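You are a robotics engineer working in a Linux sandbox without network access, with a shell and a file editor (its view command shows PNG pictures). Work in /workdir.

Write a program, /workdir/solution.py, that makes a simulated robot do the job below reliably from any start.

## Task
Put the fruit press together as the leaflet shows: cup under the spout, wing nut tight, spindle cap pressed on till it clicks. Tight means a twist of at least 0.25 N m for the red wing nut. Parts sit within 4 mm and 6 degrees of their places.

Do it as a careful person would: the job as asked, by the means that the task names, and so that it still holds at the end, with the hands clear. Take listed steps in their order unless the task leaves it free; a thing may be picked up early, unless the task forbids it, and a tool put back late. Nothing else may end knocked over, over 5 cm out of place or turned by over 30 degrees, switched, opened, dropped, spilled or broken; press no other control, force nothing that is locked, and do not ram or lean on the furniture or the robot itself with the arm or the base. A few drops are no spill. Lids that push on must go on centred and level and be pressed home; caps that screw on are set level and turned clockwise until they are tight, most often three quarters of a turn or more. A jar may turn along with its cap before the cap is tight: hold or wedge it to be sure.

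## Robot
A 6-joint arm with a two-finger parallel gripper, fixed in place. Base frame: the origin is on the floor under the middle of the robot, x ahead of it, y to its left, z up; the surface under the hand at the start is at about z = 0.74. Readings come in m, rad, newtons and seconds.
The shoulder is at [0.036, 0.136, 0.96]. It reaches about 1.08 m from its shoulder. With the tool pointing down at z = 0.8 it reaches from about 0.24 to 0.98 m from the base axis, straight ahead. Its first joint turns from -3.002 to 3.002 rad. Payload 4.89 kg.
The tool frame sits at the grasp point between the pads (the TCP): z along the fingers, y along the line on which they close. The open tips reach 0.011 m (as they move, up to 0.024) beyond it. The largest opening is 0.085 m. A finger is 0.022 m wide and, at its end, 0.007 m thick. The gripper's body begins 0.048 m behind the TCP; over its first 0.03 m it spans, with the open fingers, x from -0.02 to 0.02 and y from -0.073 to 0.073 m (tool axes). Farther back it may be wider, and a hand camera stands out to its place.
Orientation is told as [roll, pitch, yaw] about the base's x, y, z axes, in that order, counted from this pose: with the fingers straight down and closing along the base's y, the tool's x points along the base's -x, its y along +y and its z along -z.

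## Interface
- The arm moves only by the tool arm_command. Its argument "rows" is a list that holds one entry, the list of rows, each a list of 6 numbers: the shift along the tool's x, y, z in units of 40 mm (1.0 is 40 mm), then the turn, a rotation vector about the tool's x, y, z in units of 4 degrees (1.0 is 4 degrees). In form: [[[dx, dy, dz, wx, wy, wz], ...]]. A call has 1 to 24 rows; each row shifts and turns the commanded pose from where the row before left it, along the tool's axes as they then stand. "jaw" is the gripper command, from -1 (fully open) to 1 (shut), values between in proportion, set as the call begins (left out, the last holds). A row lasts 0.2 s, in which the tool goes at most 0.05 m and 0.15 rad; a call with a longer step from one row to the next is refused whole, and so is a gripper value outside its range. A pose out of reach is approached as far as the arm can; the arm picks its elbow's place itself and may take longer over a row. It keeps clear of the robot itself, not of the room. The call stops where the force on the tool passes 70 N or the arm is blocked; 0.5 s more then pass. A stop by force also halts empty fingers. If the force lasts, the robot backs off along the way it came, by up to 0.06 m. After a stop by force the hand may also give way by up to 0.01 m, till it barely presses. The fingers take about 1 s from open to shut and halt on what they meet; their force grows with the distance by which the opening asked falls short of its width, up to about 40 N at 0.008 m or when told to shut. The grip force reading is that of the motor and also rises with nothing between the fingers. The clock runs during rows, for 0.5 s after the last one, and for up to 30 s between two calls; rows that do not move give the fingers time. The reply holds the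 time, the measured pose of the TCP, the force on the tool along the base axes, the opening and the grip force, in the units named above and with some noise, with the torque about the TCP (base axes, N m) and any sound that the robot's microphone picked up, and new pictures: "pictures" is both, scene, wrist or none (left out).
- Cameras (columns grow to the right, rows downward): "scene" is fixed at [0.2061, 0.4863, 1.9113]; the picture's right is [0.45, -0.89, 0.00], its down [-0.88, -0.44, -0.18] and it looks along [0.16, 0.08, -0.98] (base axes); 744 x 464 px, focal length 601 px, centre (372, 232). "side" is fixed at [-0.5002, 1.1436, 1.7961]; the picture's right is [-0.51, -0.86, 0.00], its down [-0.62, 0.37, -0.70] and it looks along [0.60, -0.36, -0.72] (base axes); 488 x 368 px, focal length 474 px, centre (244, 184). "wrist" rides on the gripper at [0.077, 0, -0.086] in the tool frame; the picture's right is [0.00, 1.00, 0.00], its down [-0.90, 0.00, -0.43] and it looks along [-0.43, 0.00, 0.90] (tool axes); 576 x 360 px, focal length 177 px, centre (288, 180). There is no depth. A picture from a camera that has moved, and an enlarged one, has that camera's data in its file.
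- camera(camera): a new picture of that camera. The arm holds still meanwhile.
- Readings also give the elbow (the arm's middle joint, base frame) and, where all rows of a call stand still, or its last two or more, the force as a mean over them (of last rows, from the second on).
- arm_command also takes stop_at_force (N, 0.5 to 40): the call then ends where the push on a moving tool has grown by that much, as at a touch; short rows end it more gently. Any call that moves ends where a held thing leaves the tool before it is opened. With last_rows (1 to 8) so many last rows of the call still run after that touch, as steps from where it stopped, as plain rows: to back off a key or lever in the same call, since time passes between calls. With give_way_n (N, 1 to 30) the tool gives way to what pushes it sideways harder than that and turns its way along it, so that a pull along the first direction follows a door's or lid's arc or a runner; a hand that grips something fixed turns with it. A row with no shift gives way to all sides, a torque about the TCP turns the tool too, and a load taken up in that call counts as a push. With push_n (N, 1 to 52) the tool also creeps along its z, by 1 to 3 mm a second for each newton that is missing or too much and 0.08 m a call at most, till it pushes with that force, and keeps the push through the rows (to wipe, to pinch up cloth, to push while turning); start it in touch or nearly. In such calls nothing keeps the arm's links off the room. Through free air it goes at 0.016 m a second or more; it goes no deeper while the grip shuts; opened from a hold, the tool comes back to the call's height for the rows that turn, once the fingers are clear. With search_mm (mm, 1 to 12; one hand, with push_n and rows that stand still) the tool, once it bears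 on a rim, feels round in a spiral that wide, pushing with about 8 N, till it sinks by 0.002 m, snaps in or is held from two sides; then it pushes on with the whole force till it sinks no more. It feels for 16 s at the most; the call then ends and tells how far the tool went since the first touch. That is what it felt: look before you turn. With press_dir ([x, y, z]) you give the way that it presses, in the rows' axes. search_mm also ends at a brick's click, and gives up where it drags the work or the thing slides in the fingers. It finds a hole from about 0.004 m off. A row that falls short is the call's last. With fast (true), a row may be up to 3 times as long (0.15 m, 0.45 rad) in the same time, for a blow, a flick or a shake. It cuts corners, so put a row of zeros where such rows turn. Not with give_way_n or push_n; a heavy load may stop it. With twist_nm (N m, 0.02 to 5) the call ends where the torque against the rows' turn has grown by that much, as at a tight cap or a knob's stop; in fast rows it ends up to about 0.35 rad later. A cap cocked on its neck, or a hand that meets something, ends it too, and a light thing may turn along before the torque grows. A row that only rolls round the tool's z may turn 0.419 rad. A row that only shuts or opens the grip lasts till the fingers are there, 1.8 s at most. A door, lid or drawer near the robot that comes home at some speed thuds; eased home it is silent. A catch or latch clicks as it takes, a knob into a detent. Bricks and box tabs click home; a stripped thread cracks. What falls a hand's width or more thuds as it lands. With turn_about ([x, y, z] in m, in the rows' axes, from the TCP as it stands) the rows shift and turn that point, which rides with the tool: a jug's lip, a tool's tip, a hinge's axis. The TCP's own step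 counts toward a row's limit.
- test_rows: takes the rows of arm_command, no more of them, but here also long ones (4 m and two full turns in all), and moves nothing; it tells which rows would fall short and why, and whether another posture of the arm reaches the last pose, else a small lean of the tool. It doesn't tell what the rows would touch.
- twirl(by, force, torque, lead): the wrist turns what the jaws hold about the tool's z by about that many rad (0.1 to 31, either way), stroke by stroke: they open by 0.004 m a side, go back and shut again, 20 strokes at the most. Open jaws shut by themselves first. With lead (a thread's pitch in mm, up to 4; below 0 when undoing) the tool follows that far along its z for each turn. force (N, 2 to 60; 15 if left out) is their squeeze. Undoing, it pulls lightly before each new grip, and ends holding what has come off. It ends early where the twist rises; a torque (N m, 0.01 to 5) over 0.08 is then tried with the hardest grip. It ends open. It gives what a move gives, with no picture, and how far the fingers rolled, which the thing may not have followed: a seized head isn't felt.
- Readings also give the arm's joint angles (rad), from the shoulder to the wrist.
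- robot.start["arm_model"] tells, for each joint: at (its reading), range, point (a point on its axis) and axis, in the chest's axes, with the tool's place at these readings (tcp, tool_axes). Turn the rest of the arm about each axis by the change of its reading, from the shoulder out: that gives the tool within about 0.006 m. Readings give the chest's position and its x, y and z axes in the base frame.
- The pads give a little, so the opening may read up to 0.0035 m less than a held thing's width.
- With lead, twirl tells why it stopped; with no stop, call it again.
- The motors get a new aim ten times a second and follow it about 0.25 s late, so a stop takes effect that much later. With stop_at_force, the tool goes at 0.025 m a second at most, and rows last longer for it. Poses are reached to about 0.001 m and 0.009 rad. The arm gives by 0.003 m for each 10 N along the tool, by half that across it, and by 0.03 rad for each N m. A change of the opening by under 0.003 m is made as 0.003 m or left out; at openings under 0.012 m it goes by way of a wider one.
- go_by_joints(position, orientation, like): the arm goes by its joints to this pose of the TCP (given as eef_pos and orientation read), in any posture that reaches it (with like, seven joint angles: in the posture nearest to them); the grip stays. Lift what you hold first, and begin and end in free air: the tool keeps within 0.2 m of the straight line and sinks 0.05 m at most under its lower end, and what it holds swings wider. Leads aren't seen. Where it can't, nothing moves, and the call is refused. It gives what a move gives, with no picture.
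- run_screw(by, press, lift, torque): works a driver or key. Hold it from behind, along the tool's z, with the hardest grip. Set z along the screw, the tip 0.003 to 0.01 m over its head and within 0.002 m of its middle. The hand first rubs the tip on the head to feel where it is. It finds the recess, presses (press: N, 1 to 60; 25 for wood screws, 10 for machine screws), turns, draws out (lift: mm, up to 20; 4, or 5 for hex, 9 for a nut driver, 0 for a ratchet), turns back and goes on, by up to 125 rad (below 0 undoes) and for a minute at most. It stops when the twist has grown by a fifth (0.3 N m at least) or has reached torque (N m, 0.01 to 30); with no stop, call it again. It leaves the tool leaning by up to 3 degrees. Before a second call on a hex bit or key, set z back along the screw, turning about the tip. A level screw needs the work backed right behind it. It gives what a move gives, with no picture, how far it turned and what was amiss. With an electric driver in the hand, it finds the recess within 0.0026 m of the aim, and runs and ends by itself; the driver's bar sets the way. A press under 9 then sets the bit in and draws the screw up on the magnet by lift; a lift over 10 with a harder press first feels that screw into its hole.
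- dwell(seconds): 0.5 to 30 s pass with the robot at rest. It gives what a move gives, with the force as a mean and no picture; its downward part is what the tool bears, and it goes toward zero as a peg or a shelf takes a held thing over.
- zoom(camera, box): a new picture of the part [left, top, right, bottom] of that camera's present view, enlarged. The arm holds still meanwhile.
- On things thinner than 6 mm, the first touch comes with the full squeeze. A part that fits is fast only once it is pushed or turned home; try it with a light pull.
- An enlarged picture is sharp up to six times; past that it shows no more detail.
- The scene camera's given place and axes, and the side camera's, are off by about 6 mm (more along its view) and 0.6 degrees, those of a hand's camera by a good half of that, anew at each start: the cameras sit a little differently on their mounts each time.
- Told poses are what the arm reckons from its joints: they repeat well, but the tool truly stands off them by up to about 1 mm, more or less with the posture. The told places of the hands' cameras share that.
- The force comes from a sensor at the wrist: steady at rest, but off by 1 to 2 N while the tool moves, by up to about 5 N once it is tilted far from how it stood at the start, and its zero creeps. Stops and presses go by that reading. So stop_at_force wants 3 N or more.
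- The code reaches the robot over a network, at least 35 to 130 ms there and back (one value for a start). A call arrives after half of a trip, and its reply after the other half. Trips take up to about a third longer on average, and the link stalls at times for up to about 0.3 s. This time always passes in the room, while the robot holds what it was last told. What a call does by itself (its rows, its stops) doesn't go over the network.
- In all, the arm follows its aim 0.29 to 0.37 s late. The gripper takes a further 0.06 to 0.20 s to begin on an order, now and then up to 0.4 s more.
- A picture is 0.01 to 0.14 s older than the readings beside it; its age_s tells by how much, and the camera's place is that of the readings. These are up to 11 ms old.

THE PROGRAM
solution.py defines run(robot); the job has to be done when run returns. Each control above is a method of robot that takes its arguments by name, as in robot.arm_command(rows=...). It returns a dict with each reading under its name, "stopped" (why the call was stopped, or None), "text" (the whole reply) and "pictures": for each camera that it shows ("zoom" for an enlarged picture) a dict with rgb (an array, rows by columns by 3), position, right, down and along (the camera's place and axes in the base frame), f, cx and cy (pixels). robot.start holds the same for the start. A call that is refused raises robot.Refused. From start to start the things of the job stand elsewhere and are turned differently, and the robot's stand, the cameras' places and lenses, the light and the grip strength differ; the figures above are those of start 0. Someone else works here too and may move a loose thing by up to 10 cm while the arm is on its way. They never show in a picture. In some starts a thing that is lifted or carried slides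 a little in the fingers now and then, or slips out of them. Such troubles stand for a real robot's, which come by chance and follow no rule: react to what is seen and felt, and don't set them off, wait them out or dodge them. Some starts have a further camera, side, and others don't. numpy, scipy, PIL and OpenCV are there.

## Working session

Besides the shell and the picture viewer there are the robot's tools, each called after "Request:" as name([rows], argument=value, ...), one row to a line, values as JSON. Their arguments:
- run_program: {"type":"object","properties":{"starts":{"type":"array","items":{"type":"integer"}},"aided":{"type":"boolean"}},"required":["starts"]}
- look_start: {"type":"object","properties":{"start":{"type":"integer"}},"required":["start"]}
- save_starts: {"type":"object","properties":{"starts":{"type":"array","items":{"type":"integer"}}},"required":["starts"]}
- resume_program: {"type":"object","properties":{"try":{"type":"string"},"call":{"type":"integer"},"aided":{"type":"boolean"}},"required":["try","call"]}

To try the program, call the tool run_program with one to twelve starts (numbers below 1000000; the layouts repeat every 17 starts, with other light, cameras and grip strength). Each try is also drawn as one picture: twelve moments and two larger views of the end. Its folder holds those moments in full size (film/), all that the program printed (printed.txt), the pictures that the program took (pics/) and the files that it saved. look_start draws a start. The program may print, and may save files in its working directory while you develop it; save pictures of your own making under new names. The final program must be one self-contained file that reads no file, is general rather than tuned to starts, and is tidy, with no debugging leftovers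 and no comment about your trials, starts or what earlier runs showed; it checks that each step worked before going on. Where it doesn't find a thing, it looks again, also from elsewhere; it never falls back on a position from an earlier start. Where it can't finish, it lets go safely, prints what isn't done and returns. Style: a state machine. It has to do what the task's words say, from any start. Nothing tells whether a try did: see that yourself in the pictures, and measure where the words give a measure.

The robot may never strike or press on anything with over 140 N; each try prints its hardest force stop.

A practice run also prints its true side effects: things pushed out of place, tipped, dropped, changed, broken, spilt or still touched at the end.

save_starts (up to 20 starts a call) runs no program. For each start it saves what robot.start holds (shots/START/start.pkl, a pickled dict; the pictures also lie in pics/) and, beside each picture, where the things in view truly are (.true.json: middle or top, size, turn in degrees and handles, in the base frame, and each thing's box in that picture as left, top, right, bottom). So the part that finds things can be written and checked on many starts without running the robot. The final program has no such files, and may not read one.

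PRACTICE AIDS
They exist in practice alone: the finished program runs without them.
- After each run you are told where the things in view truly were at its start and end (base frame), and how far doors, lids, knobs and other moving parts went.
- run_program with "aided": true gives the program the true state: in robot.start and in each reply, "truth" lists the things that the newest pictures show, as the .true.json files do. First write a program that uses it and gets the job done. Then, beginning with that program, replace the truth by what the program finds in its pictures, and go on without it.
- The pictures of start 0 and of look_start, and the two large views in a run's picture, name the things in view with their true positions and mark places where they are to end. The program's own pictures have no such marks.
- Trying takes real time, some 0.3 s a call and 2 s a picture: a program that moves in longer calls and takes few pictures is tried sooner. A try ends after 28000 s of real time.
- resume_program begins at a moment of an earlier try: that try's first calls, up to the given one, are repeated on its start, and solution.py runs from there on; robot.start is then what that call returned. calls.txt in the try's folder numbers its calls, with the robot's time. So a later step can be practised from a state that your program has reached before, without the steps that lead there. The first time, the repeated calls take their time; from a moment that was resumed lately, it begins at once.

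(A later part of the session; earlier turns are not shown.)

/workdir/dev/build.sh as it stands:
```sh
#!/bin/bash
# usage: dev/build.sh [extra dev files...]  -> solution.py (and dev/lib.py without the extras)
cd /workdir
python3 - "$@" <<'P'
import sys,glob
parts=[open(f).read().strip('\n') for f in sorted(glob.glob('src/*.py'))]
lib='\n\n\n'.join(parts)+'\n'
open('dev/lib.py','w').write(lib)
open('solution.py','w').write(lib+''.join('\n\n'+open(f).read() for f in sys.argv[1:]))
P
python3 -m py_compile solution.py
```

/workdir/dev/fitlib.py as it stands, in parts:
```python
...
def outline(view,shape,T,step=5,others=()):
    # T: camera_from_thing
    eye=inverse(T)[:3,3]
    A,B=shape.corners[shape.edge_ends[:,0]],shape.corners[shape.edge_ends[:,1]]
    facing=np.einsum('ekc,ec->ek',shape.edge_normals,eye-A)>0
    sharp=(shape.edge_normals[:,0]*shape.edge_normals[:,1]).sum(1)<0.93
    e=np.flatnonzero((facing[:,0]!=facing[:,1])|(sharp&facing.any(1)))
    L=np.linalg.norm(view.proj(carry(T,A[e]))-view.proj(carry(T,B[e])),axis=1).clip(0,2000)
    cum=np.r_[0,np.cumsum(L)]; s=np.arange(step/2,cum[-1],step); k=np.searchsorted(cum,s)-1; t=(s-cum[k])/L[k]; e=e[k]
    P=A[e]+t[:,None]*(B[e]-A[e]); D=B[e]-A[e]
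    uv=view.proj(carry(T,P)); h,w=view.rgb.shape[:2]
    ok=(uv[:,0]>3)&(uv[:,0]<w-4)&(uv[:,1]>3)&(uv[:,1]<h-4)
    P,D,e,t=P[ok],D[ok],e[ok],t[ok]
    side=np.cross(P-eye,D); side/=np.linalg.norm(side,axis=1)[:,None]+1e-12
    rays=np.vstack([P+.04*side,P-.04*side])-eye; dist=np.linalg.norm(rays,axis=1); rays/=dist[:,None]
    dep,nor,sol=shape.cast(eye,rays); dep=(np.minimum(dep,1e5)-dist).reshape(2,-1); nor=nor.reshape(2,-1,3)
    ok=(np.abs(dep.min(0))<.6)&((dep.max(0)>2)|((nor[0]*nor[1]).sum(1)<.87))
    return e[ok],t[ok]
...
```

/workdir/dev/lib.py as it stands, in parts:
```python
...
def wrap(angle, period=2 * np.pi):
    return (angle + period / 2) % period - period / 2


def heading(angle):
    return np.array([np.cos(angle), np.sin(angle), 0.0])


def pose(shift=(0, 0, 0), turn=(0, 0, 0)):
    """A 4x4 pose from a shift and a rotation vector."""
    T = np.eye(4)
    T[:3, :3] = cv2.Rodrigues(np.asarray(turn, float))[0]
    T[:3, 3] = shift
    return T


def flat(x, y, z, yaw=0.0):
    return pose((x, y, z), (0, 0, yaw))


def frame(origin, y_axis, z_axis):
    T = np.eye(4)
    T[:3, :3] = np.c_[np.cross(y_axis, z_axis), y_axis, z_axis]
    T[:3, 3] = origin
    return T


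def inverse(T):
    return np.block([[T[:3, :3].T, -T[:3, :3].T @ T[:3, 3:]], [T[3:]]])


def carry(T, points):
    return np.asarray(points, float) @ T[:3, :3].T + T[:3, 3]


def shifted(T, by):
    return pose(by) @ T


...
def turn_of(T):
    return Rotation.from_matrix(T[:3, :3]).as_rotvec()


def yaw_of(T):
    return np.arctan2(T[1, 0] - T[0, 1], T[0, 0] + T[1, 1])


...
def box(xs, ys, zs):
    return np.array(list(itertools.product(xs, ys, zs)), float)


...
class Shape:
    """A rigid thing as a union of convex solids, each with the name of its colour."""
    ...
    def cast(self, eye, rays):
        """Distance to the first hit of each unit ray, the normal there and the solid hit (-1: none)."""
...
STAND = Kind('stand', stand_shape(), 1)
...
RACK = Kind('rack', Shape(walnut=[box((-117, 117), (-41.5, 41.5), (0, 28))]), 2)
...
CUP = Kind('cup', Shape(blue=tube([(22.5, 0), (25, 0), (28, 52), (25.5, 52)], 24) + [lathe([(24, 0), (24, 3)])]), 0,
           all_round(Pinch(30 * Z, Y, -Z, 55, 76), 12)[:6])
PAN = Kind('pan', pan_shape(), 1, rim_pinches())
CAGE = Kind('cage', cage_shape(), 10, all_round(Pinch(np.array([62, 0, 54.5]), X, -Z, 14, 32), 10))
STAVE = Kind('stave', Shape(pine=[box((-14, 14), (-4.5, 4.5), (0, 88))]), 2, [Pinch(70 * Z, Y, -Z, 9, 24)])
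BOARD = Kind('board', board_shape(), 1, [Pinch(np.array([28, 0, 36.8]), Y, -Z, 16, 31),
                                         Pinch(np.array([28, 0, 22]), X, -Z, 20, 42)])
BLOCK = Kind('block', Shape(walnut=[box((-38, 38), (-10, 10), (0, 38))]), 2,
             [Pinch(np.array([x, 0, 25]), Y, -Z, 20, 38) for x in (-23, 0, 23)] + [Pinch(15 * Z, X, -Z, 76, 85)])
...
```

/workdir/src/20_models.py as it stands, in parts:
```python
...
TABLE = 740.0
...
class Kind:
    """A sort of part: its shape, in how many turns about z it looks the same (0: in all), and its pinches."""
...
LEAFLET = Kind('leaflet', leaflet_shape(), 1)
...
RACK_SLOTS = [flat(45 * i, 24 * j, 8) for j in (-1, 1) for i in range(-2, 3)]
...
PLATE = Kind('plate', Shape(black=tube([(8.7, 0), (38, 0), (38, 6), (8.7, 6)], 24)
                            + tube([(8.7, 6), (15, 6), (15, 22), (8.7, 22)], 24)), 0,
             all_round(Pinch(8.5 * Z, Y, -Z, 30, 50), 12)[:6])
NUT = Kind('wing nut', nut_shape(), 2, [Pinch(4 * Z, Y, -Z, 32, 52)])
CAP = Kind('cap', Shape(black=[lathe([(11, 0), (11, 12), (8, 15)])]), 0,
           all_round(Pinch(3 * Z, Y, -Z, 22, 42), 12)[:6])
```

View /workdir/pics/m1.png

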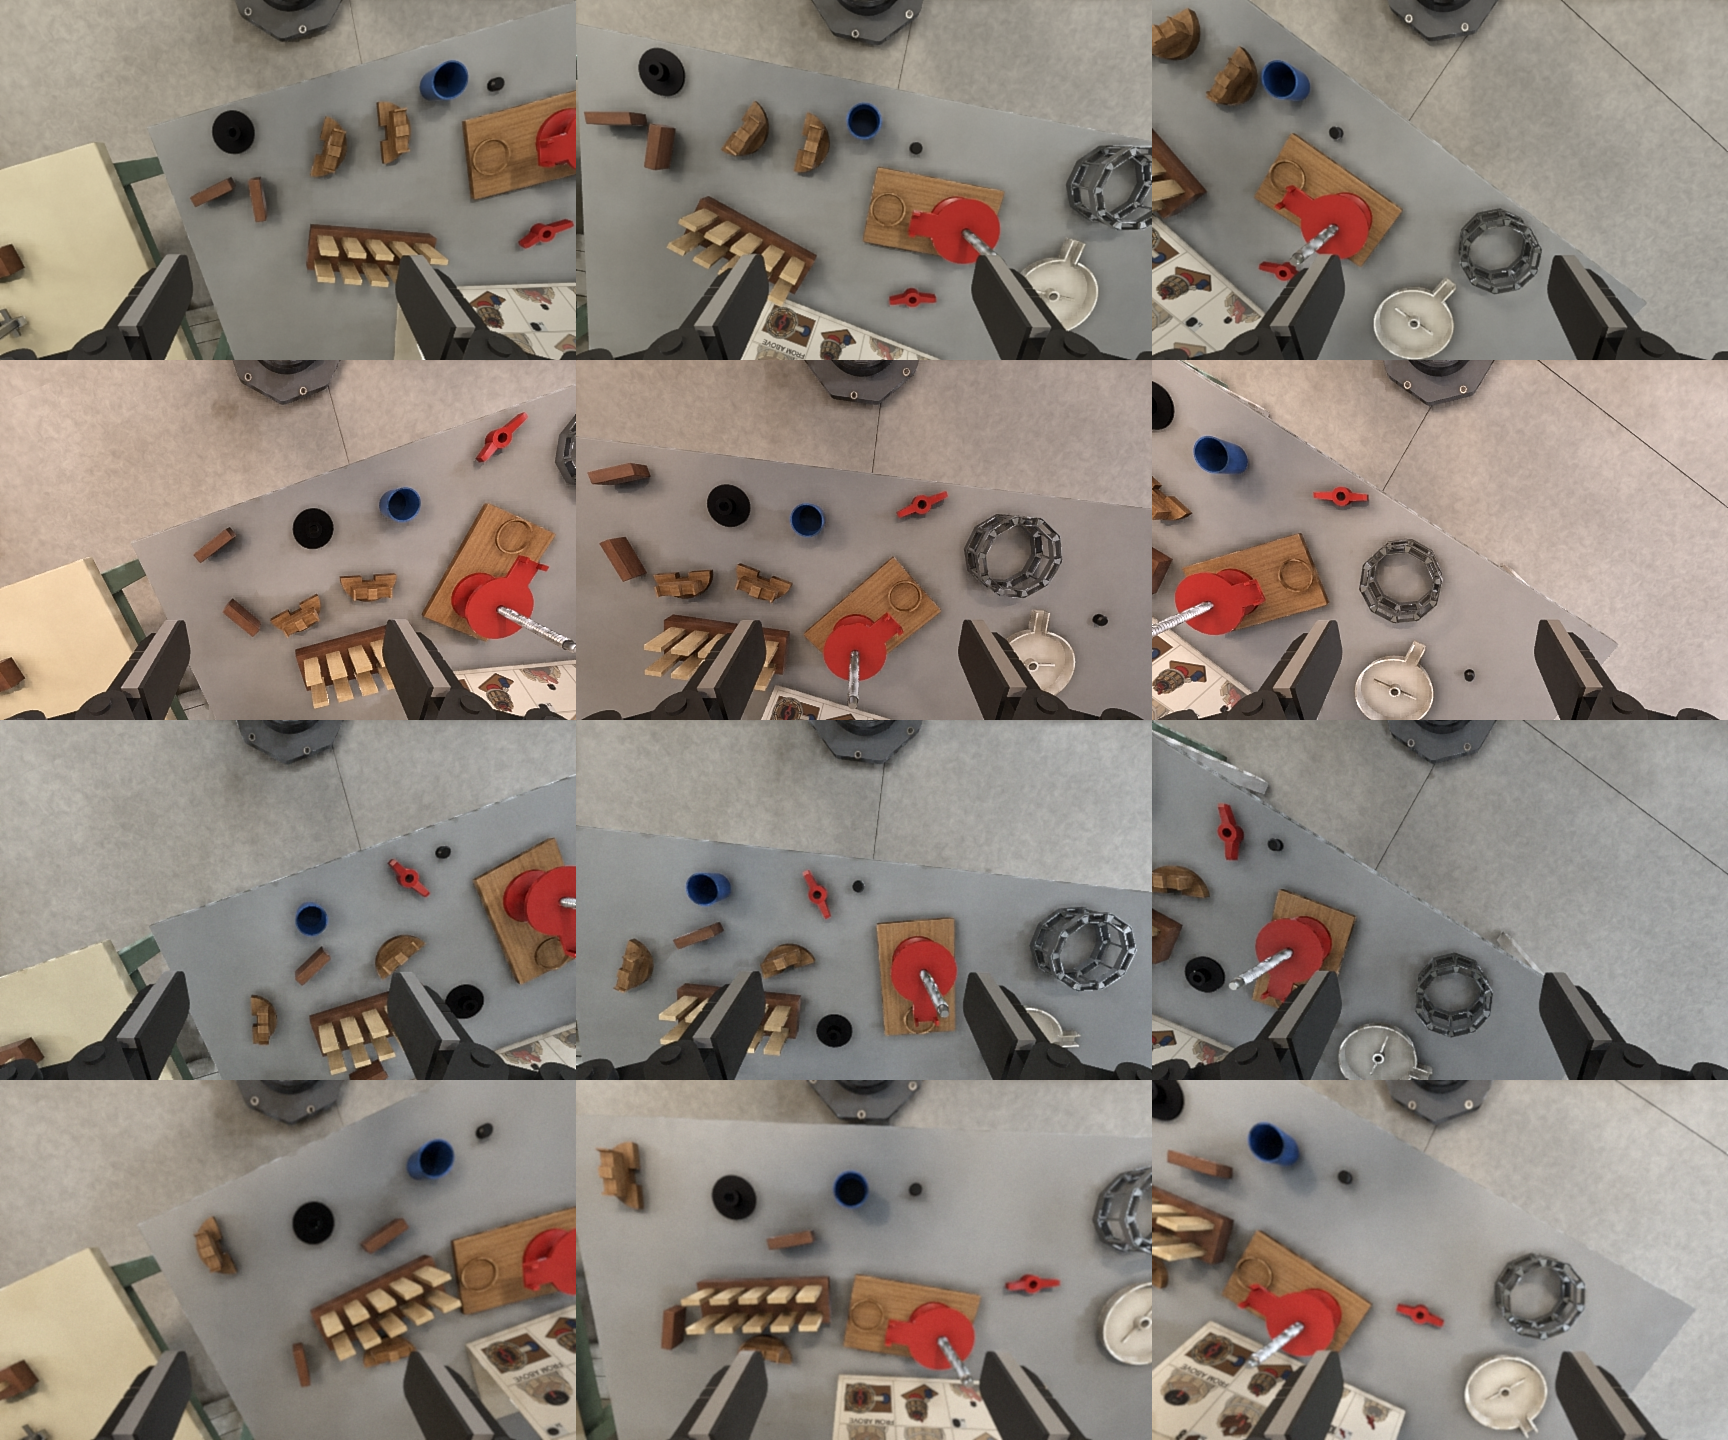

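```bash
cd /workdir && cat > dev/truth.py <<'E'
import json,pickle,numpy as np,sys
sys.path.insert(0,'/workdir/dev')
from lib import *
np.set_printoptions(precision=2,suppress=True,linewidth=170)
def truth_things(things):
    out=[]
    for t in things:
        c=np.array(t['centre'])*1e3; y=np.radians(t['yaw']); n=t['name']; z=t['foot_top_z'][0]*1e3
        if n=='press stand': y-=np.pi/2; out.append((STAND,flat(*(c-42*heading(y))[:2],z,y)))
        elif 'cup' in n: out.append((CUP,flat(*c[:2],z,y)))
        elif 'pan' in n: y-=np.pi/2; out.append((PAN,flat(*(c-18.5*heading(y))[:2],z,y)))
        elif 'cage' in n: out.append((CAGE,flat(*c[:2],z,y+np.pi/10)))
        elif n=='stave': out.append((STAVE,flat(*c[:2],z,y)))
        elif 'board' in n: y+=np.pi/2; out.append((BOARD,flat(*(c-28*heading(y))[:2],z,y)))
        elif 'block' in n: out.append((BLOCK,flat(*c[:2],z,y+np.pi/2)))
    st=[T for k,T in out if k is STAVE]
    if len(st)==10: out.append((RACK,flat(*np.mean([T[:2,3] for T in st],0),740,yaw_of(st[0]))))
    return out
def layout(n):
    return truth_things(json.load(open(f'/workdir/shots/{n%17}/pics/000_scene.true.json'))['things'])
def grid(ims,cols,out):
    h=max(i.shape[0] for i in ims); w=max(i.shape[1] for i in ims); o=[]
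    for i in ims:
        c=np.zeros((h,w,3),np.uint8); c[:i.shape[0],:i.shape[1]]=i; o.append(c)
    while len(o)%cols: o.append(np.zeros((h,w,3),np.uint8))
    cv2.imwrite(out,np.vstack([np.hstack(o[k:k+cols]) for k in range(0,len(o),cols)]))
E
cd dev && cat > col.py <<'E'
from truth import *
for n in range(9):
    S=pickle.load(open(f'../runs/007_start{n}/shots.pkl','rb')); acc={}
    for s in S:
        p=s['pic']; C=np.eye(4); C[:3,:3]=np.c_[p['right'],p['down'],p['along']]; C[:3,3]=np.array(p['position'])*1e3
        L=np.log(cv2.GaussianBlur(p['rgb'].astype(np.float32),(0,0),1)+6); g=np.median(L.reshape(-1,3),0)
        L-=g; F=np.dstack([L[...,0]-L[...,1],L[...,2]-L[...,1],L.mean(2)])
        v,u=np.mgrid[0:250:2,0:576:2].reshape(2,-1); rays=np.c_[(u+.5-p['cx'])/p['f'],(v+.5-p['cy'])/p['f'],np.ones(len(u))]; rays/=np.linalg.norm(rays,axis=1)[:,None]
        best=np.full(len(u),np.inf); lab=np.full(len(u),'table',dtype='U20')
        for k,T in layout(n):
            M=inverse(T)@C; d,_,so=k.shape.cast(M[:3,3],rays@M[:3,:3].T); m=d<best; best[m]=d[m]; lab[m]=np.char.add(k.name+'.',k.shape.colours[so[m]])
        for l in set(lab):
            m=(lab==l).reshape(125,288).astype(np.uint8)
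            if 'cage' not in l: m=cv2.erode(m,np.ones((3,3)))
            m=m.ravel()>0; acc.setdefault(l,[]).append(F[v[m],u[m]])
    if n in(0,3,5,6):
      print('start',n,np.exp(g))
      for l in sorted(acc):
        a=np.vstack(acc[l])
        if len(a)>10: print('  %-14s'%l,len(a),*[np.percentile(a[:,i],[10,50,90]) for i in range(3)])
E
python3 col.py; grep -c stave ../shots/*/pics/000_scene.true.json | head -1; python3 -c "
from truth import *
print([len(layout(n)) for n in range(17)])"
```

```text
start 0 [153.86 147.87 139.81]
  block.walnut   190 [0.27 0.31 0.33] [-0.23 -0.21 -0.16] [-1.05 -0.47 -0.36]
  board.oak      873 [0.22 0.26 0.32] [-0.42 -0.35 -0.29] [-1.24 -0.54 -0.29]
  cage.iron      1287 [-0.04 -0.03 -0.01] [-0.01  0.01  0.04] [-0.91 -0.51 -0.18]
  cup.blue       748 [-0.68 -0.38 -0.19] [0.31 0.52 0.75] [-2.45 -1.56 -0.55]
  pan.white      31 [-0.    0.01  0.03] [-0.06 -0.04 -0.01] [-0.25 -0.09  0.21]
  rack.walnut    785 [0.29 0.35 0.39] [-0.34 -0.28 -0.21] [-1.05 -0.8  -0.68]
  stand.oak      3637 [0.24 0.26 0.29] [-0.38 -0.35 -0.31] [-0.51 -0.29 -0.18]
  stand.red      1970 [0.93 1.16 1.21] [-0.15 -0.08 -0.06] [-0.82 -0.65 -0.61]
  stand.steel    60 [-0.04 -0.01  0.24] [-0.03  0.02  0.05] [-0.38 -0.12  0.16]
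  stave.pine     468 [0.12 0.13 0.19] [-0.31 -0.24 -0.22] [-0.54 -0.05  0.07]
  table          92459 [-0.03 -0.01  0.02] [-0.04 -0.    0.02] [-0.29  0.05  0.18]
start 3 [185.24 167.69 157.82]
  block.walnut   235 [0.2  0.29 0.32] [-0.23 -0.2  -0.13] [-0.83 -0.4  -0.29]
  board.oak      601 [0.24 0.28 0.32] [-0.42 -0.37 -0.31] [-0.82 -0.56 -0.36]
  cage.iron      1613 [-0.04 -0.01  0.02] [-0.03 -0.    0.04] [-0.95 -0.58 -0.21]
  cup.blue       718 [-0.67 -0.44 -0.25] [0.36 0.55 0.72] [-2.28 -1.57 -0.66]
  rack.walnut    107 [0.29 0.35 0.42] [-0.32 -0.23 -0.14] [-1.12 -1.   -0.8 ]
  stand.oak      3004 [0.24 0.27 0.3 ] [-0.39 -0.35 -0.31] [-0.58 -0.38 -0.22]
  stand.red      1318 [1.04 1.11 1.2 ] [-0.11 -0.07 -0.05] [-0.96 -0.72 -0.59]
  stand.steel    21 [-0.06 -0.    0.14] [0.03 0.05 0.07] [-0.28  0.07  0.35]
  table          96580 [-0.02 -0.    0.02] [-0.04 -0.    0.02] [-0.2   0.05  0.16]
start 5 [140.47 139.03 137.22]
  board.oak      132 [0.25 0.28 0.31] [-0.41 -0.37 -0.33] [-0.97 -0.6  -0.36]
  cage.iron      981 [-0.05 -0.03 -0.01] [-0.01  0.02  0.05] [-0.97 -0.61 -0.21]
  cup.blue       389 [-0.68 -0.42 -0.27] [0.41 0.57 0.74] [-2.3  -1.69 -0.71]
  rack.walnut    191 [0.27 0.33 0.37] [-0.3  -0.25 -0.15] [-1.03 -0.84 -0.76]
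  stand.oak      1966 [0.24 0.26 0.29] [-0.36 -0.33 -0.3 ] [-0.62 -0.33 -0.2 ]
  stand.red      1916 [0.95 1.13 1.22] [-0.09 -0.06 -0.04] [-0.93 -0.64 -0.6 ]
  stand.steel    53 [-0.04 -0.03  0.02] [0.   0.04 0.05] [0.09 0.28 0.42]
  table          99901 [-0.03 -0.    0.02] [-0.04 -0.01  0.02] [-0.15  0.06  0.19]
start 6 [169.26 164.65 158.76]
  block.walnut   108 [0.24 0.34 0.37] [-0.29 -0.24 -0.18] [-1.46 -1.03 -0.54]
  board.oak      102 [0.14 0.29 0.35] [-0.42 -0.34 -0.22] [-1.11 -0.95 -0.61]
  cage.iron      1364 [-0.06 -0.02  0.01] [-0.03  0.    0.06] [-0.82 -0.44 -0.14]
  cup.blue       775 [-0.66 -0.38 -0.19] [0.25 0.53 0.75] [-2.57 -1.9  -0.73]
  pan.white      516 [-0.01  0.    0.03] [-0.07 -0.04 -0.02] [-0.31  0.24  0.34]
  rack.walnut    1175 [0.16 0.31 0.37] [-0.32 -0.24 -0.1 ] [-1.22 -0.77 -0.55]
  stand.oak      3297 [0.22 0.26 0.29] [-0.39 -0.35 -0.28] [-0.56 -0.32 -0.2 ]
  stand.red      1736 [0.94 1.12 1.19] [-0.18 -0.08 -0.05] [-0.86 -0.64 -0.54]
  stand.steel    13 [-0.04  0.04  0.3 ] [0.04 0.06 0.07] [-0.39 -0.12  0.16]
  stave.pine     1218 [0.08 0.14 0.2 ] [-0.32 -0.24 -0.19] [-0.72 -0.09  0.19]
  table          91819 [-0.04 -0.01  0.02] [-0.04  0.01  0.03] [-0.31  0.06  0.2 ]
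../shots/0/pics/000_scene.true.json:1
[17, 17, 17, 17, 17, 17, 17, 17, 17, 17, 17, 17, 17, 17, 17, 17, 17]
```

```bash
cd /workdir && cat > src/40_vision.py <<'E'
# ---------------------------------------------------------------- seeing

# Bounds on log(red / green), log(blue / green) and log(brightness), each counted from the room's grey.
COLOURS = {
    'red': ((0.6, -0.5, -2.5), (2.5, 0.25, 1)),
    'blue': ((-2, 0.15, -3.5), (-0.1, 2, 1)),
    'oak': ((0.17, -0.6, -1.8), (0.42, -0.26, 0.3)),
    'walnut': ((0.18, -0.33, -1.8), (0.55, -0.09, 0.1)),
    'pine': ((0.05, -0.4, -1), (0.21, -0.15, 0.7)),
    'white': ((-0.08, -0.16, 0.14), (0.1, 0.05, 2)),
    'iron': ((-0.12, -0.1, -1.6), (0.1, 0.14, -0.27)),
    'black': ((-0.25, -0.3, -9), (0.25, 0.3, -1.1)),
}

# How far a thing may stand from where it is thought to be: along and about its own x, y and z.
ON_TABLE = np.array([15, 15, 0.2, 0.002, 0.002, 0.2])
ANY_WAY = np.array([6, 6, 6, 0.08, 0.08, 0.15])
CAMERA_PLAY = np.array([4, 4, 4, 0.007, 0.007, 0.007])


class Thing:
    def __init__(self, shape, place, kind=None):
        self.shape, self.place, self.kind = shape, place, kind

    @property
    def middle(self):
        return carry(self.place, self.shape.middle)

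    @property
    def corners(self):
        return carry(self.place, self.shape.corners)

    def at(self, place):
        return Thing(self.shape, place, self.kind)

    def cast(self, eye, rays):
        return self.shape.cast(carry(inverse(self.place), eye), rays @ self.place[:3, :3])


def grey_of(picture):
    return np.median(np.log(picture['rgb'].reshape(-1, 3) + 6.0), axis=0)


def camera_pose(picture):
    axes = Rotation.from_matrix(np.c_[picture['right'], picture['down'], picture['along']])
    return pose(1000 * np.asarray(picture['position']), axes.as_rotvec())


def sample(image, pixels):
    """The image's values at sub-pixel places of any array shape; 0 outside it."""
    rows = pixels.reshape(len(pixels), -1, 2).astype(np.float32)
    return cv2.remap(image, rows, None, cv2.INTER_LINEAR).reshape(pixels.shape[:-1] + image.shape[2:])


class View:
    """A picture, its camera, and the things such as the hand that stand in its way."""

    def __init__(self, picture, correction, grey, screens=()):
        self.place = camera_pose(picture) @ correction
        self.focal, self.centre = picture['f'], np.array([picture['cx'], picture['cy']]) - 0.5
        self.rgb, self.grey, self.screens = picture['rgb'].astype(np.float32), grey, list(screens)
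        self.size = np.array(self.rgb.shape[1::-1])
        self.slopes = functools.lru_cache(maxsize=None)(self.slopes)

    @property
    def eye(self):
        return self.place[:3, 3]

    def project(self, points):
        local = carry(inverse(self.place), points)
        return local[..., :2] / np.maximum(local[..., 2:], 1.0) * self.focal + self.centre

    def rays(self, pixels):
        rays = np.c_[(pixels - self.centre) / self.focal, np.ones(len(pixels))] @ self.place[:3, :3].T
        return rays / np.linalg.norm(rays, axis=1)[:, None]

    def shows(self, pixels):
        return ((pixels > 3) & (pixels < self.size - 4)).all(-1)

    def scale(self, thing):
        """Pixels to the mm at a thing."""
        return self.focal / np.linalg.norm(thing.middle - self.eye)

    def slopes(self, blur):
        logs = cv2.GaussianBlur(np.log(self.rgb + 20), (0, 0), blur)
        return cv2.Sobel(logs, -1, 1, 0, scale=blur / 8), cv2.Sobel(logs, -1, 0, 1, scale=blur / 8)

    def contrast(self, pixels, normals, blur=0.9):
        """The change of colour along the normals at these pixels."""
        along_x, along_y = (sample(slope, pixels) for slope in self.slopes(blur))
        return along_x * normals[..., :1] + along_y * normals[..., 1:]

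    def colour(self, name):
        logs = np.log(cv2.GaussianBlur(self.rgb, (0, 0), 1) + 6) - self.grey
        tones = logs @ np.array([[1, -1, 0], [0, -1, 1], [1 / 3, 1 / 3, 1 / 3]]).T
        return cv2.inRange(tones, *COLOURS[name]).astype(np.float32) / 255

    def cover(self, things):
        """A mask of the pixels that these things and the screens fill."""
        mask = np.zeros(self.rgb.shape[:2], np.uint8)
        for thing in list(things) + self.screens:
            for solid in thing.shape.solids:
                pixels = self.project(carry(thing.place, solid)).clip(-1e4, 1e4)
                cv2.fillConvexPoly(mask, cv2.convexHull(np.round(pixels).astype(np.int32)), 1)
        return mask

    def unhidden(self, points, others):
        """Which of the points lie in the picture with nothing in front of them."""
        free = self.shows(self.project(points))
        away = np.linalg.norm(points - self.eye, axis=1)
        rays = (points - self.eye) / away[:, None]
        for other in self.screens + list(others):
            to = other.middle - self.eye
            near = free & ((rays @ to) ** 2 > to @ to - other.shape.radius ** 2)
            if near.any():
                free[near] = other.cast(self.eye, rays[near])[0] > away[near] - 1.5
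        return free


class Outline:
    """Points on those edges of a thing that a view shows, in the thing's own frame."""

    def __init__(self, view, thing, others=(), most=500):
        self.view, self.thing = view, thing
        shape, eye = thing.shape, carry(inverse(thing.place), view.eye)
        first, last = shape.corners[shape.edge_ends.T]
        facing = np.einsum('ekc,ec->ek', shape.edge_normals, eye - first) > 0
        sharp = shape.edge_normals.prod(1).sum(1) < 0.93
        edges = np.flatnonzero((facing[:, 0] != facing[:, 1]) | (sharp & facing.any(1)))
        first, span = first[edges], (last - first)[edges]
        lengths = np.linalg.norm(np.cross(span, first - eye), axis=1) / ((first - eye) ** 2).sum(1) * view.focal
        ends = np.cumsum(lengths)
        marks = np.arange(1, ends[-1], max(3, ends[-1] / most / 4))
        k = np.searchsorted(ends, marks)
        points, span = first[k] + span[k] * (1 - (ends[k] - marks) / lengths[k])[:, None], span[k]

        # An edge is real, and not a seam between two solids, where depth or slope differs on its two sides.
        side = np.cross(points - eye, span)
        side *= 0.04 / np.linalg.norm(side, axis=1)[:, None]
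        rays = np.vstack([points + side, points - side]) - eye
        away = np.linalg.norm(rays, axis=1)
        depth, normal, _ = shape.cast(eye, rays / away[:, None])
        behind, normal = (depth - away).reshape(2, -1), normal.reshape(2, -1, 3)
        real = (abs(behind.min(0)) < 0.6) & ((behind.max(0) > 2) | (normal.prod(0).sum(1) < 0.87))
        points, span = points[real], span[real]
        seen = view.unhidden(carry(thing.place, points), [other for other in others if other is not thing])
        self.points, self.tangents = points[seen], span[seen] / np.linalg.norm(span[seen], axis=1)[:, None]
        self.seen = seen.sum() / max(len(seen), 1)

    def pixels(self, place):
        """Where the points lie in the picture, and the edges' normals there."""
        pixels = self.view.project(carry(place, self.points))
        along = self.view.project(carry(place, self.points + 0.01 * self.tangents)) - pixels
        return pixels, along[:, ::-1] * (-1, 1) / (np.linalg.norm(along, axis=1)[:, None] + 1e-12)

    def strength(self, place, blur):
        pixels, normals = self.pixels(place)
        contrast = np.linalg.norm(self.view.contrast(pixels, normals, blur), axis=-1)
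        return np.mean(contrast / (contrast + 0.06))

    def match(self, reach):
        """For each point: the picture's normal, how many pixels along it the real edge lies, and its weight."""
        pixels, normals = self.pixels(self.thing.place)
        steps = np.arange(-2 * reach, 2 * reach + 0.1, 0.5)
        line = pixels[:, None] + steps[:, None] * normals[:, None]
        beside = 1.5 * normals[:, None, ::-1] * (-1, 1)
        profile = sum(self.view.contrast(line + k * beside, normals[:, None]) for k in (-1, 0, 1))
        profile = np.linalg.norm(profile, axis=-1) / 3
        left, here, right = profile[:, :-2], profile[:, 1:-1], profile[:, 2:]
        merit = (here >= left) * (here > right) * here / (here + 0.08) * np.exp(-0.5 * (steps[1:-1] / reach) ** 2)
        best = np.arange(len(merit)), merit.argmax(1)
        left, here, right = left[best], here[best], right[best]
        offsets = steps[1:-1][best[1]] + 0.25 * ((left - right) / np.minimum(left - 2 * here + right, -1e-9)).clip(-1, 1)
        return normals, offsets, (merit[best] > 0) * here ** 2 / (here ** 2 + 0.03 ** 2)

    def support(self):
        """The share of the outline under which the picture has an edge."""
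        if len(self.points) < 8:
            return 0.0
        leeway = max(1.0, 0.5 * self.view.scale(self.thing))
        _, offsets, weights = self.match(leeway)
        return np.mean((abs(offsets) < leeway) & (weights > 0.12))


def fit(things, views, others, play, reaches=(4, 2.5, 1.5, 1), camera_play=None):
    """Moves the things till their outlines lie on the views' edges, which are sought within each reach in turn.

    With camera_play the views' common camera moves too, and its move is returned."""
    priors = [thing.place for thing in things] + [np.eye(4)]
    spreads = np.concatenate([play] * len(things) + [np.full(6, 1e-9) if camera_play is None else camera_play])
    camera = np.eye(4)
    for turn, reach in enumerate(reaches):
        if turn % 3 == 0:
            outlines = [(i, Outline(view, thing, others)) for i, thing in enumerate(things) for view in views]
        moved = [inverse(prior) @ now for prior, now in zip(priors, [thing.place for thing in things] + [camera])]
        normal = np.diag(spreads ** -2.0)
        pull = -np.concatenate([np.r_[T[:3, 3], turn_of(T)] for T in moved]) / spreads ** 2
        for i, outline in outlines:
            if len(outline.points) < 8:
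                continue
            view, thing = outline.view, outline.thing
            pixels = np.clip(reach * view.scale(thing), 1.2, 30)
            across, offsets, weights = outline.match(pixels)
            weights *= (1 + (offsets / (0.7 * pixels)) ** 2) ** -2 / pixels ** 2
            relative = inverse(view.place) @ thing.place
            local = carry(relative, outline.points)
            rate = np.c_[across, -(across * local[:, :2]).sum(1) / local[:, 2]] * view.focal / local[:, 2:]
            own = rate @ relative[:3, :3]
            slope = np.c_[own, np.cross(outline.points, own), -rate, -np.cross(local, rate)]
            index = np.r_[6 * i:6 * i + 6, -6:0]
            normal[np.ix_(index, index)] += slope.T @ (slope * weights[:, None])
            pull[index] += slope.T @ (weights * offsets)
        *steps, camera_step = [pose(s[:3], s[3:]) for s in np.linalg.solve(normal, pull).reshape(-1, 6)]
        for thing, step in zip(things, steps):
            thing.place = thing.place @ step
        camera = camera @ camera_step
        for view in views:
            view.place = view.place @ camera_step
    return camera


def sweep(thing, view, others, places, spacing):
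    """Puts the thing at that one of the places, about `spacing` apart, where its outline meets the most contrast."""
    outline = Outline(view, thing, others, most=200)
    if len(outline.points) >= 8:
        blur = max(0.9, round(0.5 * spacing * view.scale(thing), 1))
        thing.place = max(places, key=lambda place: outline.strength(place, blur))


def nearby(place, span, spacing):
    steps = np.arange(-span, span + 0.1, spacing)
    return [shifted(place, (x, y, 0)) for x in steps for y in steps]


def colour_share(view, thing, others=()):
    """The share of the thing's visible surface that has the right colour."""
    corners = view.project(thing.corners).clip(0, view.size)
    pixels = np.stack(np.meshgrid(*np.linspace(corners.min(0), corners.max(0), 30).T), -1).reshape(-1, 2)
    rays = view.rays(pixels)
    depth, _, solid = thing.cast(view.eye, rays)
    hit = np.flatnonzero(solid >= 0)
    hit = hit[view.unhidden(view.eye + rays[hit] * depth[hit, None], [o for o in others if o is not thing])]
    names = thing.shape.colours[solid[hit]]
    right = [sample(view.colour(name), pixels[hit[names == name]]) for name in set(names) & set(COLOURS)]
    return np.concatenate(right).mean() if right else 0.0


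def guesses(view, thing, known, count):
    """The places on the table where the view's colours best resemble the thing as it looks from above."""
    step = max(2.0, thing.shape.radius / 18)
    half = int(thing.shape.radius / step) + 2
    patch = np.stack(np.meshgrid(*2 * [np.arange(-half, half + 1) * step], [0]), -1).reshape(-1, 3)
    high = thing.middle + 1e5 * Z
    depth, _, solid = thing.cast(high, (patch - 1e5 * Z) / np.linalg.norm(patch - 1e5 * Z, axis=1)[:, None])
    layers = {}
    for i in np.flatnonzero(solid >= 0):
        if thing.shape.colours[solid[i]] in COLOURS:
            key = thing.shape.colours[solid[i]], 20 * round((high[2] - depth[i]) / 20)
            layers.setdefault(key, np.zeros(len(patch), np.float32))[i] = 1

    rays = view.rays(view.size * np.array([(0, 0), (0, 1), (1, 0), (1, 1)]))
    seen = view.eye + rays * (view.eye[2] - TABLE) / np.maximum(-rays[:, 2:], 0.3)
    axes = [np.arange(max(seen[:, i].min(), -1250), min(seen[:, i].max(), 1250), step) for i in (0, 1)]
    ground = np.stack(np.meshgrid(*axes, [0]), -1)[:, :, 0]
    unexplained = 1 - cv2.dilate(view.cover(known), np.ones((3, 3)))
    masks = {name: view.colour(name) * unexplained for name, _ in layers}
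    period = 2 * np.pi / thing.kind.turns if thing.kind.turns else 0
    yaws = np.arange(0, period - 0.01, np.radians(9)) if period else [0.0]
    merit = np.zeros((len(yaws),) + ground.shape[:2], np.float32)
    for (name, height), layer in layers.items():
        plan = sample(masks[name], view.project(ground + height * Z))
        plan -= 0.8 * cv2.GaussianBlur(plan, (0, 0), half / 3)
        for i, yaw in enumerate(yaws):
            spin = cv2.getRotationMatrix2D((half, half), -np.degrees(yaw), 1)
            size = (2 * half + 1,) * 2
            merit[i] += cv2.filter2D(plan, -1, cv2.warpAffine(layer.reshape(size), spin, size))

    least, found = 0.08 * sum(layer.sum() for layer in layers.values()), []
    while len(found) < count and merit.max() > least:
        i, row, column = np.unravel_index(merit.argmax(), merit.shape)
        found.append(flat(*ground[row, column, :2], 0, yaws[i]) @ shifted(thing.place, -thing.middle * (1, 1, 0)))
        similar = abs(wrap(np.subtract(yaws, yaws[i]), period or 1)) < min(0.8, period / 3) + 0.01
        merit[np.ix_(similar, abs(axes[1] - axes[1][row]) < half * step / 2,
                     abs(axes[0] - axes[0][column]) < half * step / 2)] = 0
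    return found, step


def detect(view, thing, known, count=6):
    """Copies of the thing wherever the view may show it, each with a mark from 0 to 1 for the likeness."""
    places, step = guesses(view, thing, known, count)
    for place in places:
        candidate = thing.at(place)
        sweep(candidate, view, known, nearby(place, 2 * step, step), step)
        fit([candidate], [view], known, ON_TABLE, (1.5 * step, step, 2, 1.5, 1))
        outline = Outline(view, candidate, known)
        yield candidate, outline.seen, outline.support(), colour_share(view, candidate, known)
E
dev/build.sh && cd dev && cat >> truth.py <<'E'
def overlay(view,things,scale=1,step=None,colour=(0,255,0)):
    im=cv2.resize(view.rgb[:,:,::-1].astype(np.uint8),None,fx=scale,fy=scale,interpolation=cv2.INTER_CUBIC)
    for t in things:
        o=Outline(view,t,things)
        for u,v in (o.pixels(t.place)[0]+.5)*scale: im[int(v),int(u)]=colour
    return im
E
cat > d1.py <<'E'
from truth import *
import time
FULL=Kind('full',Shape(walnut=RACK.shape.solids,pine=[carry(T,box((-14,14),(-4.5,4.5),(20,88))) for T in RACK_SLOTS]),2)
ims=[]
for n in map(int,sys.argv[1:]):
    s=pickle.load(open(f'../shots/{n}/start.pkl','rb')); p=s['pictures']['scene']
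    v=View(p,np.eye(4),grey_of(p)); known=[]; tr=layout(n); print('start',n)
    for k,num in((LEAFLET,1),(STAND,1),(FULL,1),(PAN,1),(CAGE,1),(CUP,1),(PLATE,1),(NUT,1),(BOARD,2),(BLOCK,2),(CAP,1)):
        t0=time.time()
        R=sorted(detect(v,Thing(k.shape,flat(0,0,TABLE),k),known),key=lambda r:-r[2]*r[3]*min(1,r[1]/.6))
        print('%-9s %.1fs'%(k.name,time.time()-t0),' | '.join('%d,%d,%d s%.2f e%.2f c%.2f'%(*r[0].place[:2,3],np.degrees(yaw_of(r[0].place)),*r[1:]) for r in R[:4]))
        c=0
        for r in R:
            if c<num and all(np.linalg.norm(r[0].middle-o.middle)>30 for o in known): known.append(r[0]); c+=1
    ims.append(overlay(v,known,1.4))
grid(ims,2,'../pics/m1.png')
E
python3 d1.py 0 1 3 5
```

```text
start 0
leaflet   1.2s 716,930,28 s1.00 e0.45 c0.66 | 604,1125,27 s1.00 e0.27 c0.56 | 399,-87,-106 s0.69 e0.23 c0.52 | 854,13,-70 s0.90 e0.10 c0.61
stand     0.9s 287,707,-44 s1.00 e0.79 c0.89 | 333,662,135 s1.00 e0.50 c0.50 | 287,707,43 s1.00 e0.42 c0.52 | 288,707,-126 s1.00 e0.33 c0.49
full      0.7s 634,536,115 s1.00 e0.91 c0.73 | 595,617,115 s1.00 e0.61 c0.43 | 672,455,115 s1.00 e0.51 c0.45 | 633,654,53 s1.00 e0.37 c0.24
pan       1.1s 201,950,-179 s1.00 e0.56 c0.79 | 201,950,90 s1.00 e0.54 c0.81 | 201,951,-53 s1.00 e0.52 c0.78 | 203,950,0 s1.00 e0.50 c0.78
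cage      0.5s 20,804,26 s1.00 e0.55 c0.94 | 20,803,9 s1.00 e0.53 c0.93 | 172,219,18 s0.94 e0.30 c0.83 | 654,86,0 s1.00 e0.26 c0.74
cup       0.7s 328,467,-2 s1.00 e0.52 c0.98 | 344,484,1 s1.00 e0.52 c0.53 | 330,450,0 s1.00 e0.25 c0.63 | 347,474,1 s1.00 e0.23 c0.60
plate     0.5s 569,206,0 s1.00 e0.88 c0.85 | 595,197,0 s1.00 e0.47 c0.59 | 547,204,0 s1.00 e0.37 c0.57 | 655,146,1 s1.00 e0.42 c0.44
wing nut  0.6s 436,801,150 s1.00 e0.72 c0.85 | 457,797,161 s1.00 e0.36 c0.56 | 414,811,162 s1.00 e0.32 c0.47 | 457,779,108 s1.00 e0.33 c0.38
board     0.8s 516,346,106 s1.00 e0.85 c0.80 | 441,429,129 s1.00 e0.82 c0.78 | 512,401,-99 s1.00 e0.54 c0.62 | 484,396,-45 s1.00 e0.41 c0.58
block     0.4s 678,225,145 s1.00 e1.00 c0.84 | 649,301,38 s1.00 e0.96 c0.86 | 692,216,145 s1.00 e0.73 c0.72 | 657,239,145 s1.00 e0.81 c0.63
cap       0.2s 663,136,0 s1.00 e0.62 c0.81 | 659,120,0 s1.00 e0.43 c0.90 | 611,77,0 s1.00 e0.55 c0.66 | 993,367,0 s1.00 e0.60 c0.54
start 1
leaflet   0.9s 650,-324,-53 s1.00 e0.69 c0.98 | 988,1162,45 s0.87 e0.60 c0.96 | 981,-120,23 s0.68 e0.58 c0.54 | 688,1125,53 s1.00 e0.45 c0.48
stand     0.6s 329,686,52 s1.00 e0.84 c0.83 | 327,683,-41 s1.00 e0.50 c0.50 | 331,686,109 s1.00 e0.49 c0.50 | 379,748,-127 s1.00 e0.50 c0.44
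full      0.6s 612,582,125 s1.00 e0.85 c0.78 | 559,655,125 s1.00 e0.58 c0.45 | 1053,-114,142 s0.64 e0.46 c0.30 | 670,519,153 s1.00 e0.38 c0.35
pan       0.9s 175,962,-27 s1.00 e0.55 c0.76 | 176,960,90 s1.00 e0.53 c0.75 | 176,961,161 s1.00 e0.43 c0.75 | 1067,271,89 s1.00 e0.14 c0.93
cage      0.3s -48,838,9 s1.00 e0.62 c0.97 | -48,835,25 s1.00 e0.63 c0.96 | 351,-515,0 s1.00 e0.42 c0.86 | 351,-520,19 s1.00 e0.42 c0.85
cup       0.6s 387,457,0 s1.00 e0.87 c0.94 | 4,-200,1 s1.00 e0.37 c0.97 | 403,454,0 s1.00 e0.49 c0.71 | 183,-155,0 s1.00 e0.27 c0.87
plate     0.5s 613,411,0 s1.00 e0.91 c0.87 | -6,205,0 s1.00 e0.57 c0.98 | 17,179,0 s1.00 e0.53 c0.98 | 766,242,2 s1.00 e0.53 c0.95
wing nut  0.9s 133,708,60 s1.00 e0.86 c0.54 | 111,692,31 s1.00 e0.49 c0.36 | 543,1156,42 s1.00 e0.48 c0.31 | 507,1147,0 s1.00 e0.59 c0.20
board     1.8s 462,484,51 s1.00 e0.86 c0.69 | 599,266,-142 s1.00 e0.81 c0.70 | 494,528,-125 s1.00 e0.51 c0.59 | 557,230,61 s1.00 e0.50 c0.60
block     1.1s 729,474,51 s0.97 e0.84 c0.82 | 472,323,143 s1.00 e0.85 c0.75 | 447,341,144 s1.00 e0.67 c0.51 | 1006,-90,141 s1.00 e0.46 c0.64
cap       0.3s 64,123,0 s1.00 e0.75 c0.86 | 152,124,0 s1.00 e0.65 c0.74 | -116,122,0 s1.00 e0.73 c0.64 | 922,372,0 s1.00 e0.67 c0.49
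start 3
leaflet   1.1s -17,581,-135 s0.64 e0.54 c0.92 | 779,900,71 s1.00 e0.45 c0.68 | 1008,839,54 s0.82 e0.38 c0.65 | 103,701,55 s0.47 e0.23 c0.77
stand     0.8s 544,668,-176 s1.00 e0.81 c0.93 | 535,667,1 s1.00 e0.35 c0.56 | 544,668,91 s1.00 e0.38 c0.52 | 540,722,-127 s1.00 e0.30 c0.50
full      0.6s 760,523,132 s1.00 e0.81 c0.70 | 689,590,143 s0.92 e0.35 c0.34 | 727,634,71 s1.00 e0.38 c0.25 | 669,531,53 s1.00 e0.34 c0.20
pan       1.0s 303,951,-127 s1.00 e0.63 c0.74 | 302,950,61 s1.00 e0.60 c0.75 | 302,950,0 s1.00 e0.55 c0.73 | 303,950,123 s1.00 e0.52 c0.75
cage      0.7s 223,703,17 s1.00 e0.58 c0.92 | 228,698,0 s1.00 e0.51 c0.96 | 705,565,1 s0.74 e0.33 c0.35 | 317,609,0 s1.00 e0.29 c0.37
cup       0.8s 464,436,0 s1.00 e0.45 c0.99 | 465,419,1 s1.00 e0.33 c0.64 | 483,452,0 s1.00 e0.35 c0.49 | 481,438,0 s1.00 e0.27 c0.63
plate     0.6s 568,325,0 s1.00 e0.90 c0.93 | 551,323,0 s1.00 e0.43 c0.66 | 576,346,0 s1.00 e0.34 c0.58 | 597,328,0 s1.00 e0.37 c0.50
wing nut  0.8s 291,539,165 s1.00 e0.95 c0.94 | 319,521,127 s1.00 e0.35 c0.41 | 264,546,7 s1.00 e0.35 c0.39 | 317,530,0 s1.00 e0.33 c0.40
board     1.1s 599,460,28 s1.00 e0.81 c0.89 | 722,359,55 s1.00 e0.76 c0.89 | 647,488,-152 s1.00 e0.58 c0.70 | 753,405,-124 s1.00 e0.53 c0.68
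block     0.7s 783,278,73 s1.00 e1.00 c0.92 | 673,175,153 s1.00 e0.82 c0.90 | 688,167,153 s1.00 e0.52 c0.74 | 649,187,151 s1.00 e0.60 c0.64
cap       0.3s 138,950,1 s1.00 e0.92 c0.61 | 138,950,1 s1.00 e0.88 c0.61 | 1115,316,0 s0.70 e0.38 c0.76 | 1107,325,0 s1.00 e0.43 c0.55
start 5
leaflet   0.9s 125,715,44 s0.98 e0.39 c0.98 | 863,943,44 s0.96 e0.39 c0.73 | 804,921,98 s1.00 e0.44 c0.50 | -249,764,-169 s0.84 e0.21 c1.00
stand     0.7s 415,677,55 s1.00 e0.70 c0.90 | 455,738,-118 s1.00 e0.39 c0.49 | 417,672,151 s1.00 e0.31 c0.57 | 413,682,-62 s1.00 e0.37 c0.47
full      0.6s 759,545,134 s1.00 e0.91 c0.82 | 698,606,143 s1.00 e0.44 c0.42 | 823,486,141 s1.00 e0.35 c0.42 | 840,553,52 s1.00 e0.41 c0.31
pan       0.8s -154,608,98 s0.92 e0.27 c0.98 | -163,611,-7 s0.88 e0.26 c0.99 | -140,604,-99 s0.97 e0.26 c0.92 | -156,606,153 s0.86 e0.23 c0.97
cage      0.5s 175,819,0 s1.00 e0.51 c0.88 | 183,816,18 s1.00 e0.48 c0.84 | 108,430,17 s1.00 e0.39 c0.59 | -36,248,0 s0.95 e0.29 c0.74
cup       0.5s 621,337,-1 s1.00 e0.56 c0.99 | 605,334,0 s1.00 e0.35 c0.66 | 626,315,0 s1.00 e0.40 c0.54 | 626,354,-1 s1.00 e0.32 c0.62
plate     0.4s 644,703,0 s1.00 e0.97 c0.95 | 660,700,3 s1.00 e0.46 c0.72 | 649,689,0 s1.00 e0.41 c0.72 | 137,425,-1 s1.00 e0.46 c0.44
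wing nut  0.5s 481,464,75 s1.00 e0.86 c0.87 | 487,485,77 s1.00 e0.54 c0.49 | 477,441,104 s1.00 e0.50 c0.38 | 702,1149,108 s0.85 e0.49 c0.35
board     1.1s 624,544,-109 s1.00 e0.87 c0.91 | 871,327,116 s1.00 e0.84 c0.92 | 605,491,71 s1.00 e0.67 c0.69 | 856,369,-90 s1.00 e0.45 c0.66
block     0.6s 705,383,161 s1.00 e0.93 c0.90 | 877,604,148 s1.00 e0.98 c0.73 | 688,389,161 s1.00 e0.76 c0.70 | 726,376,162 s1.00 e0.78 c0.66
cap       0.3s -63,328,-1 s1.00 e0.52 c0.94 | -63,329,0 s1.00 e0.43 c0.93 | 146,451,0 s1.00 e0.58 c0.64 | 131,483,0 s1.00 e0.71 c0.48
```

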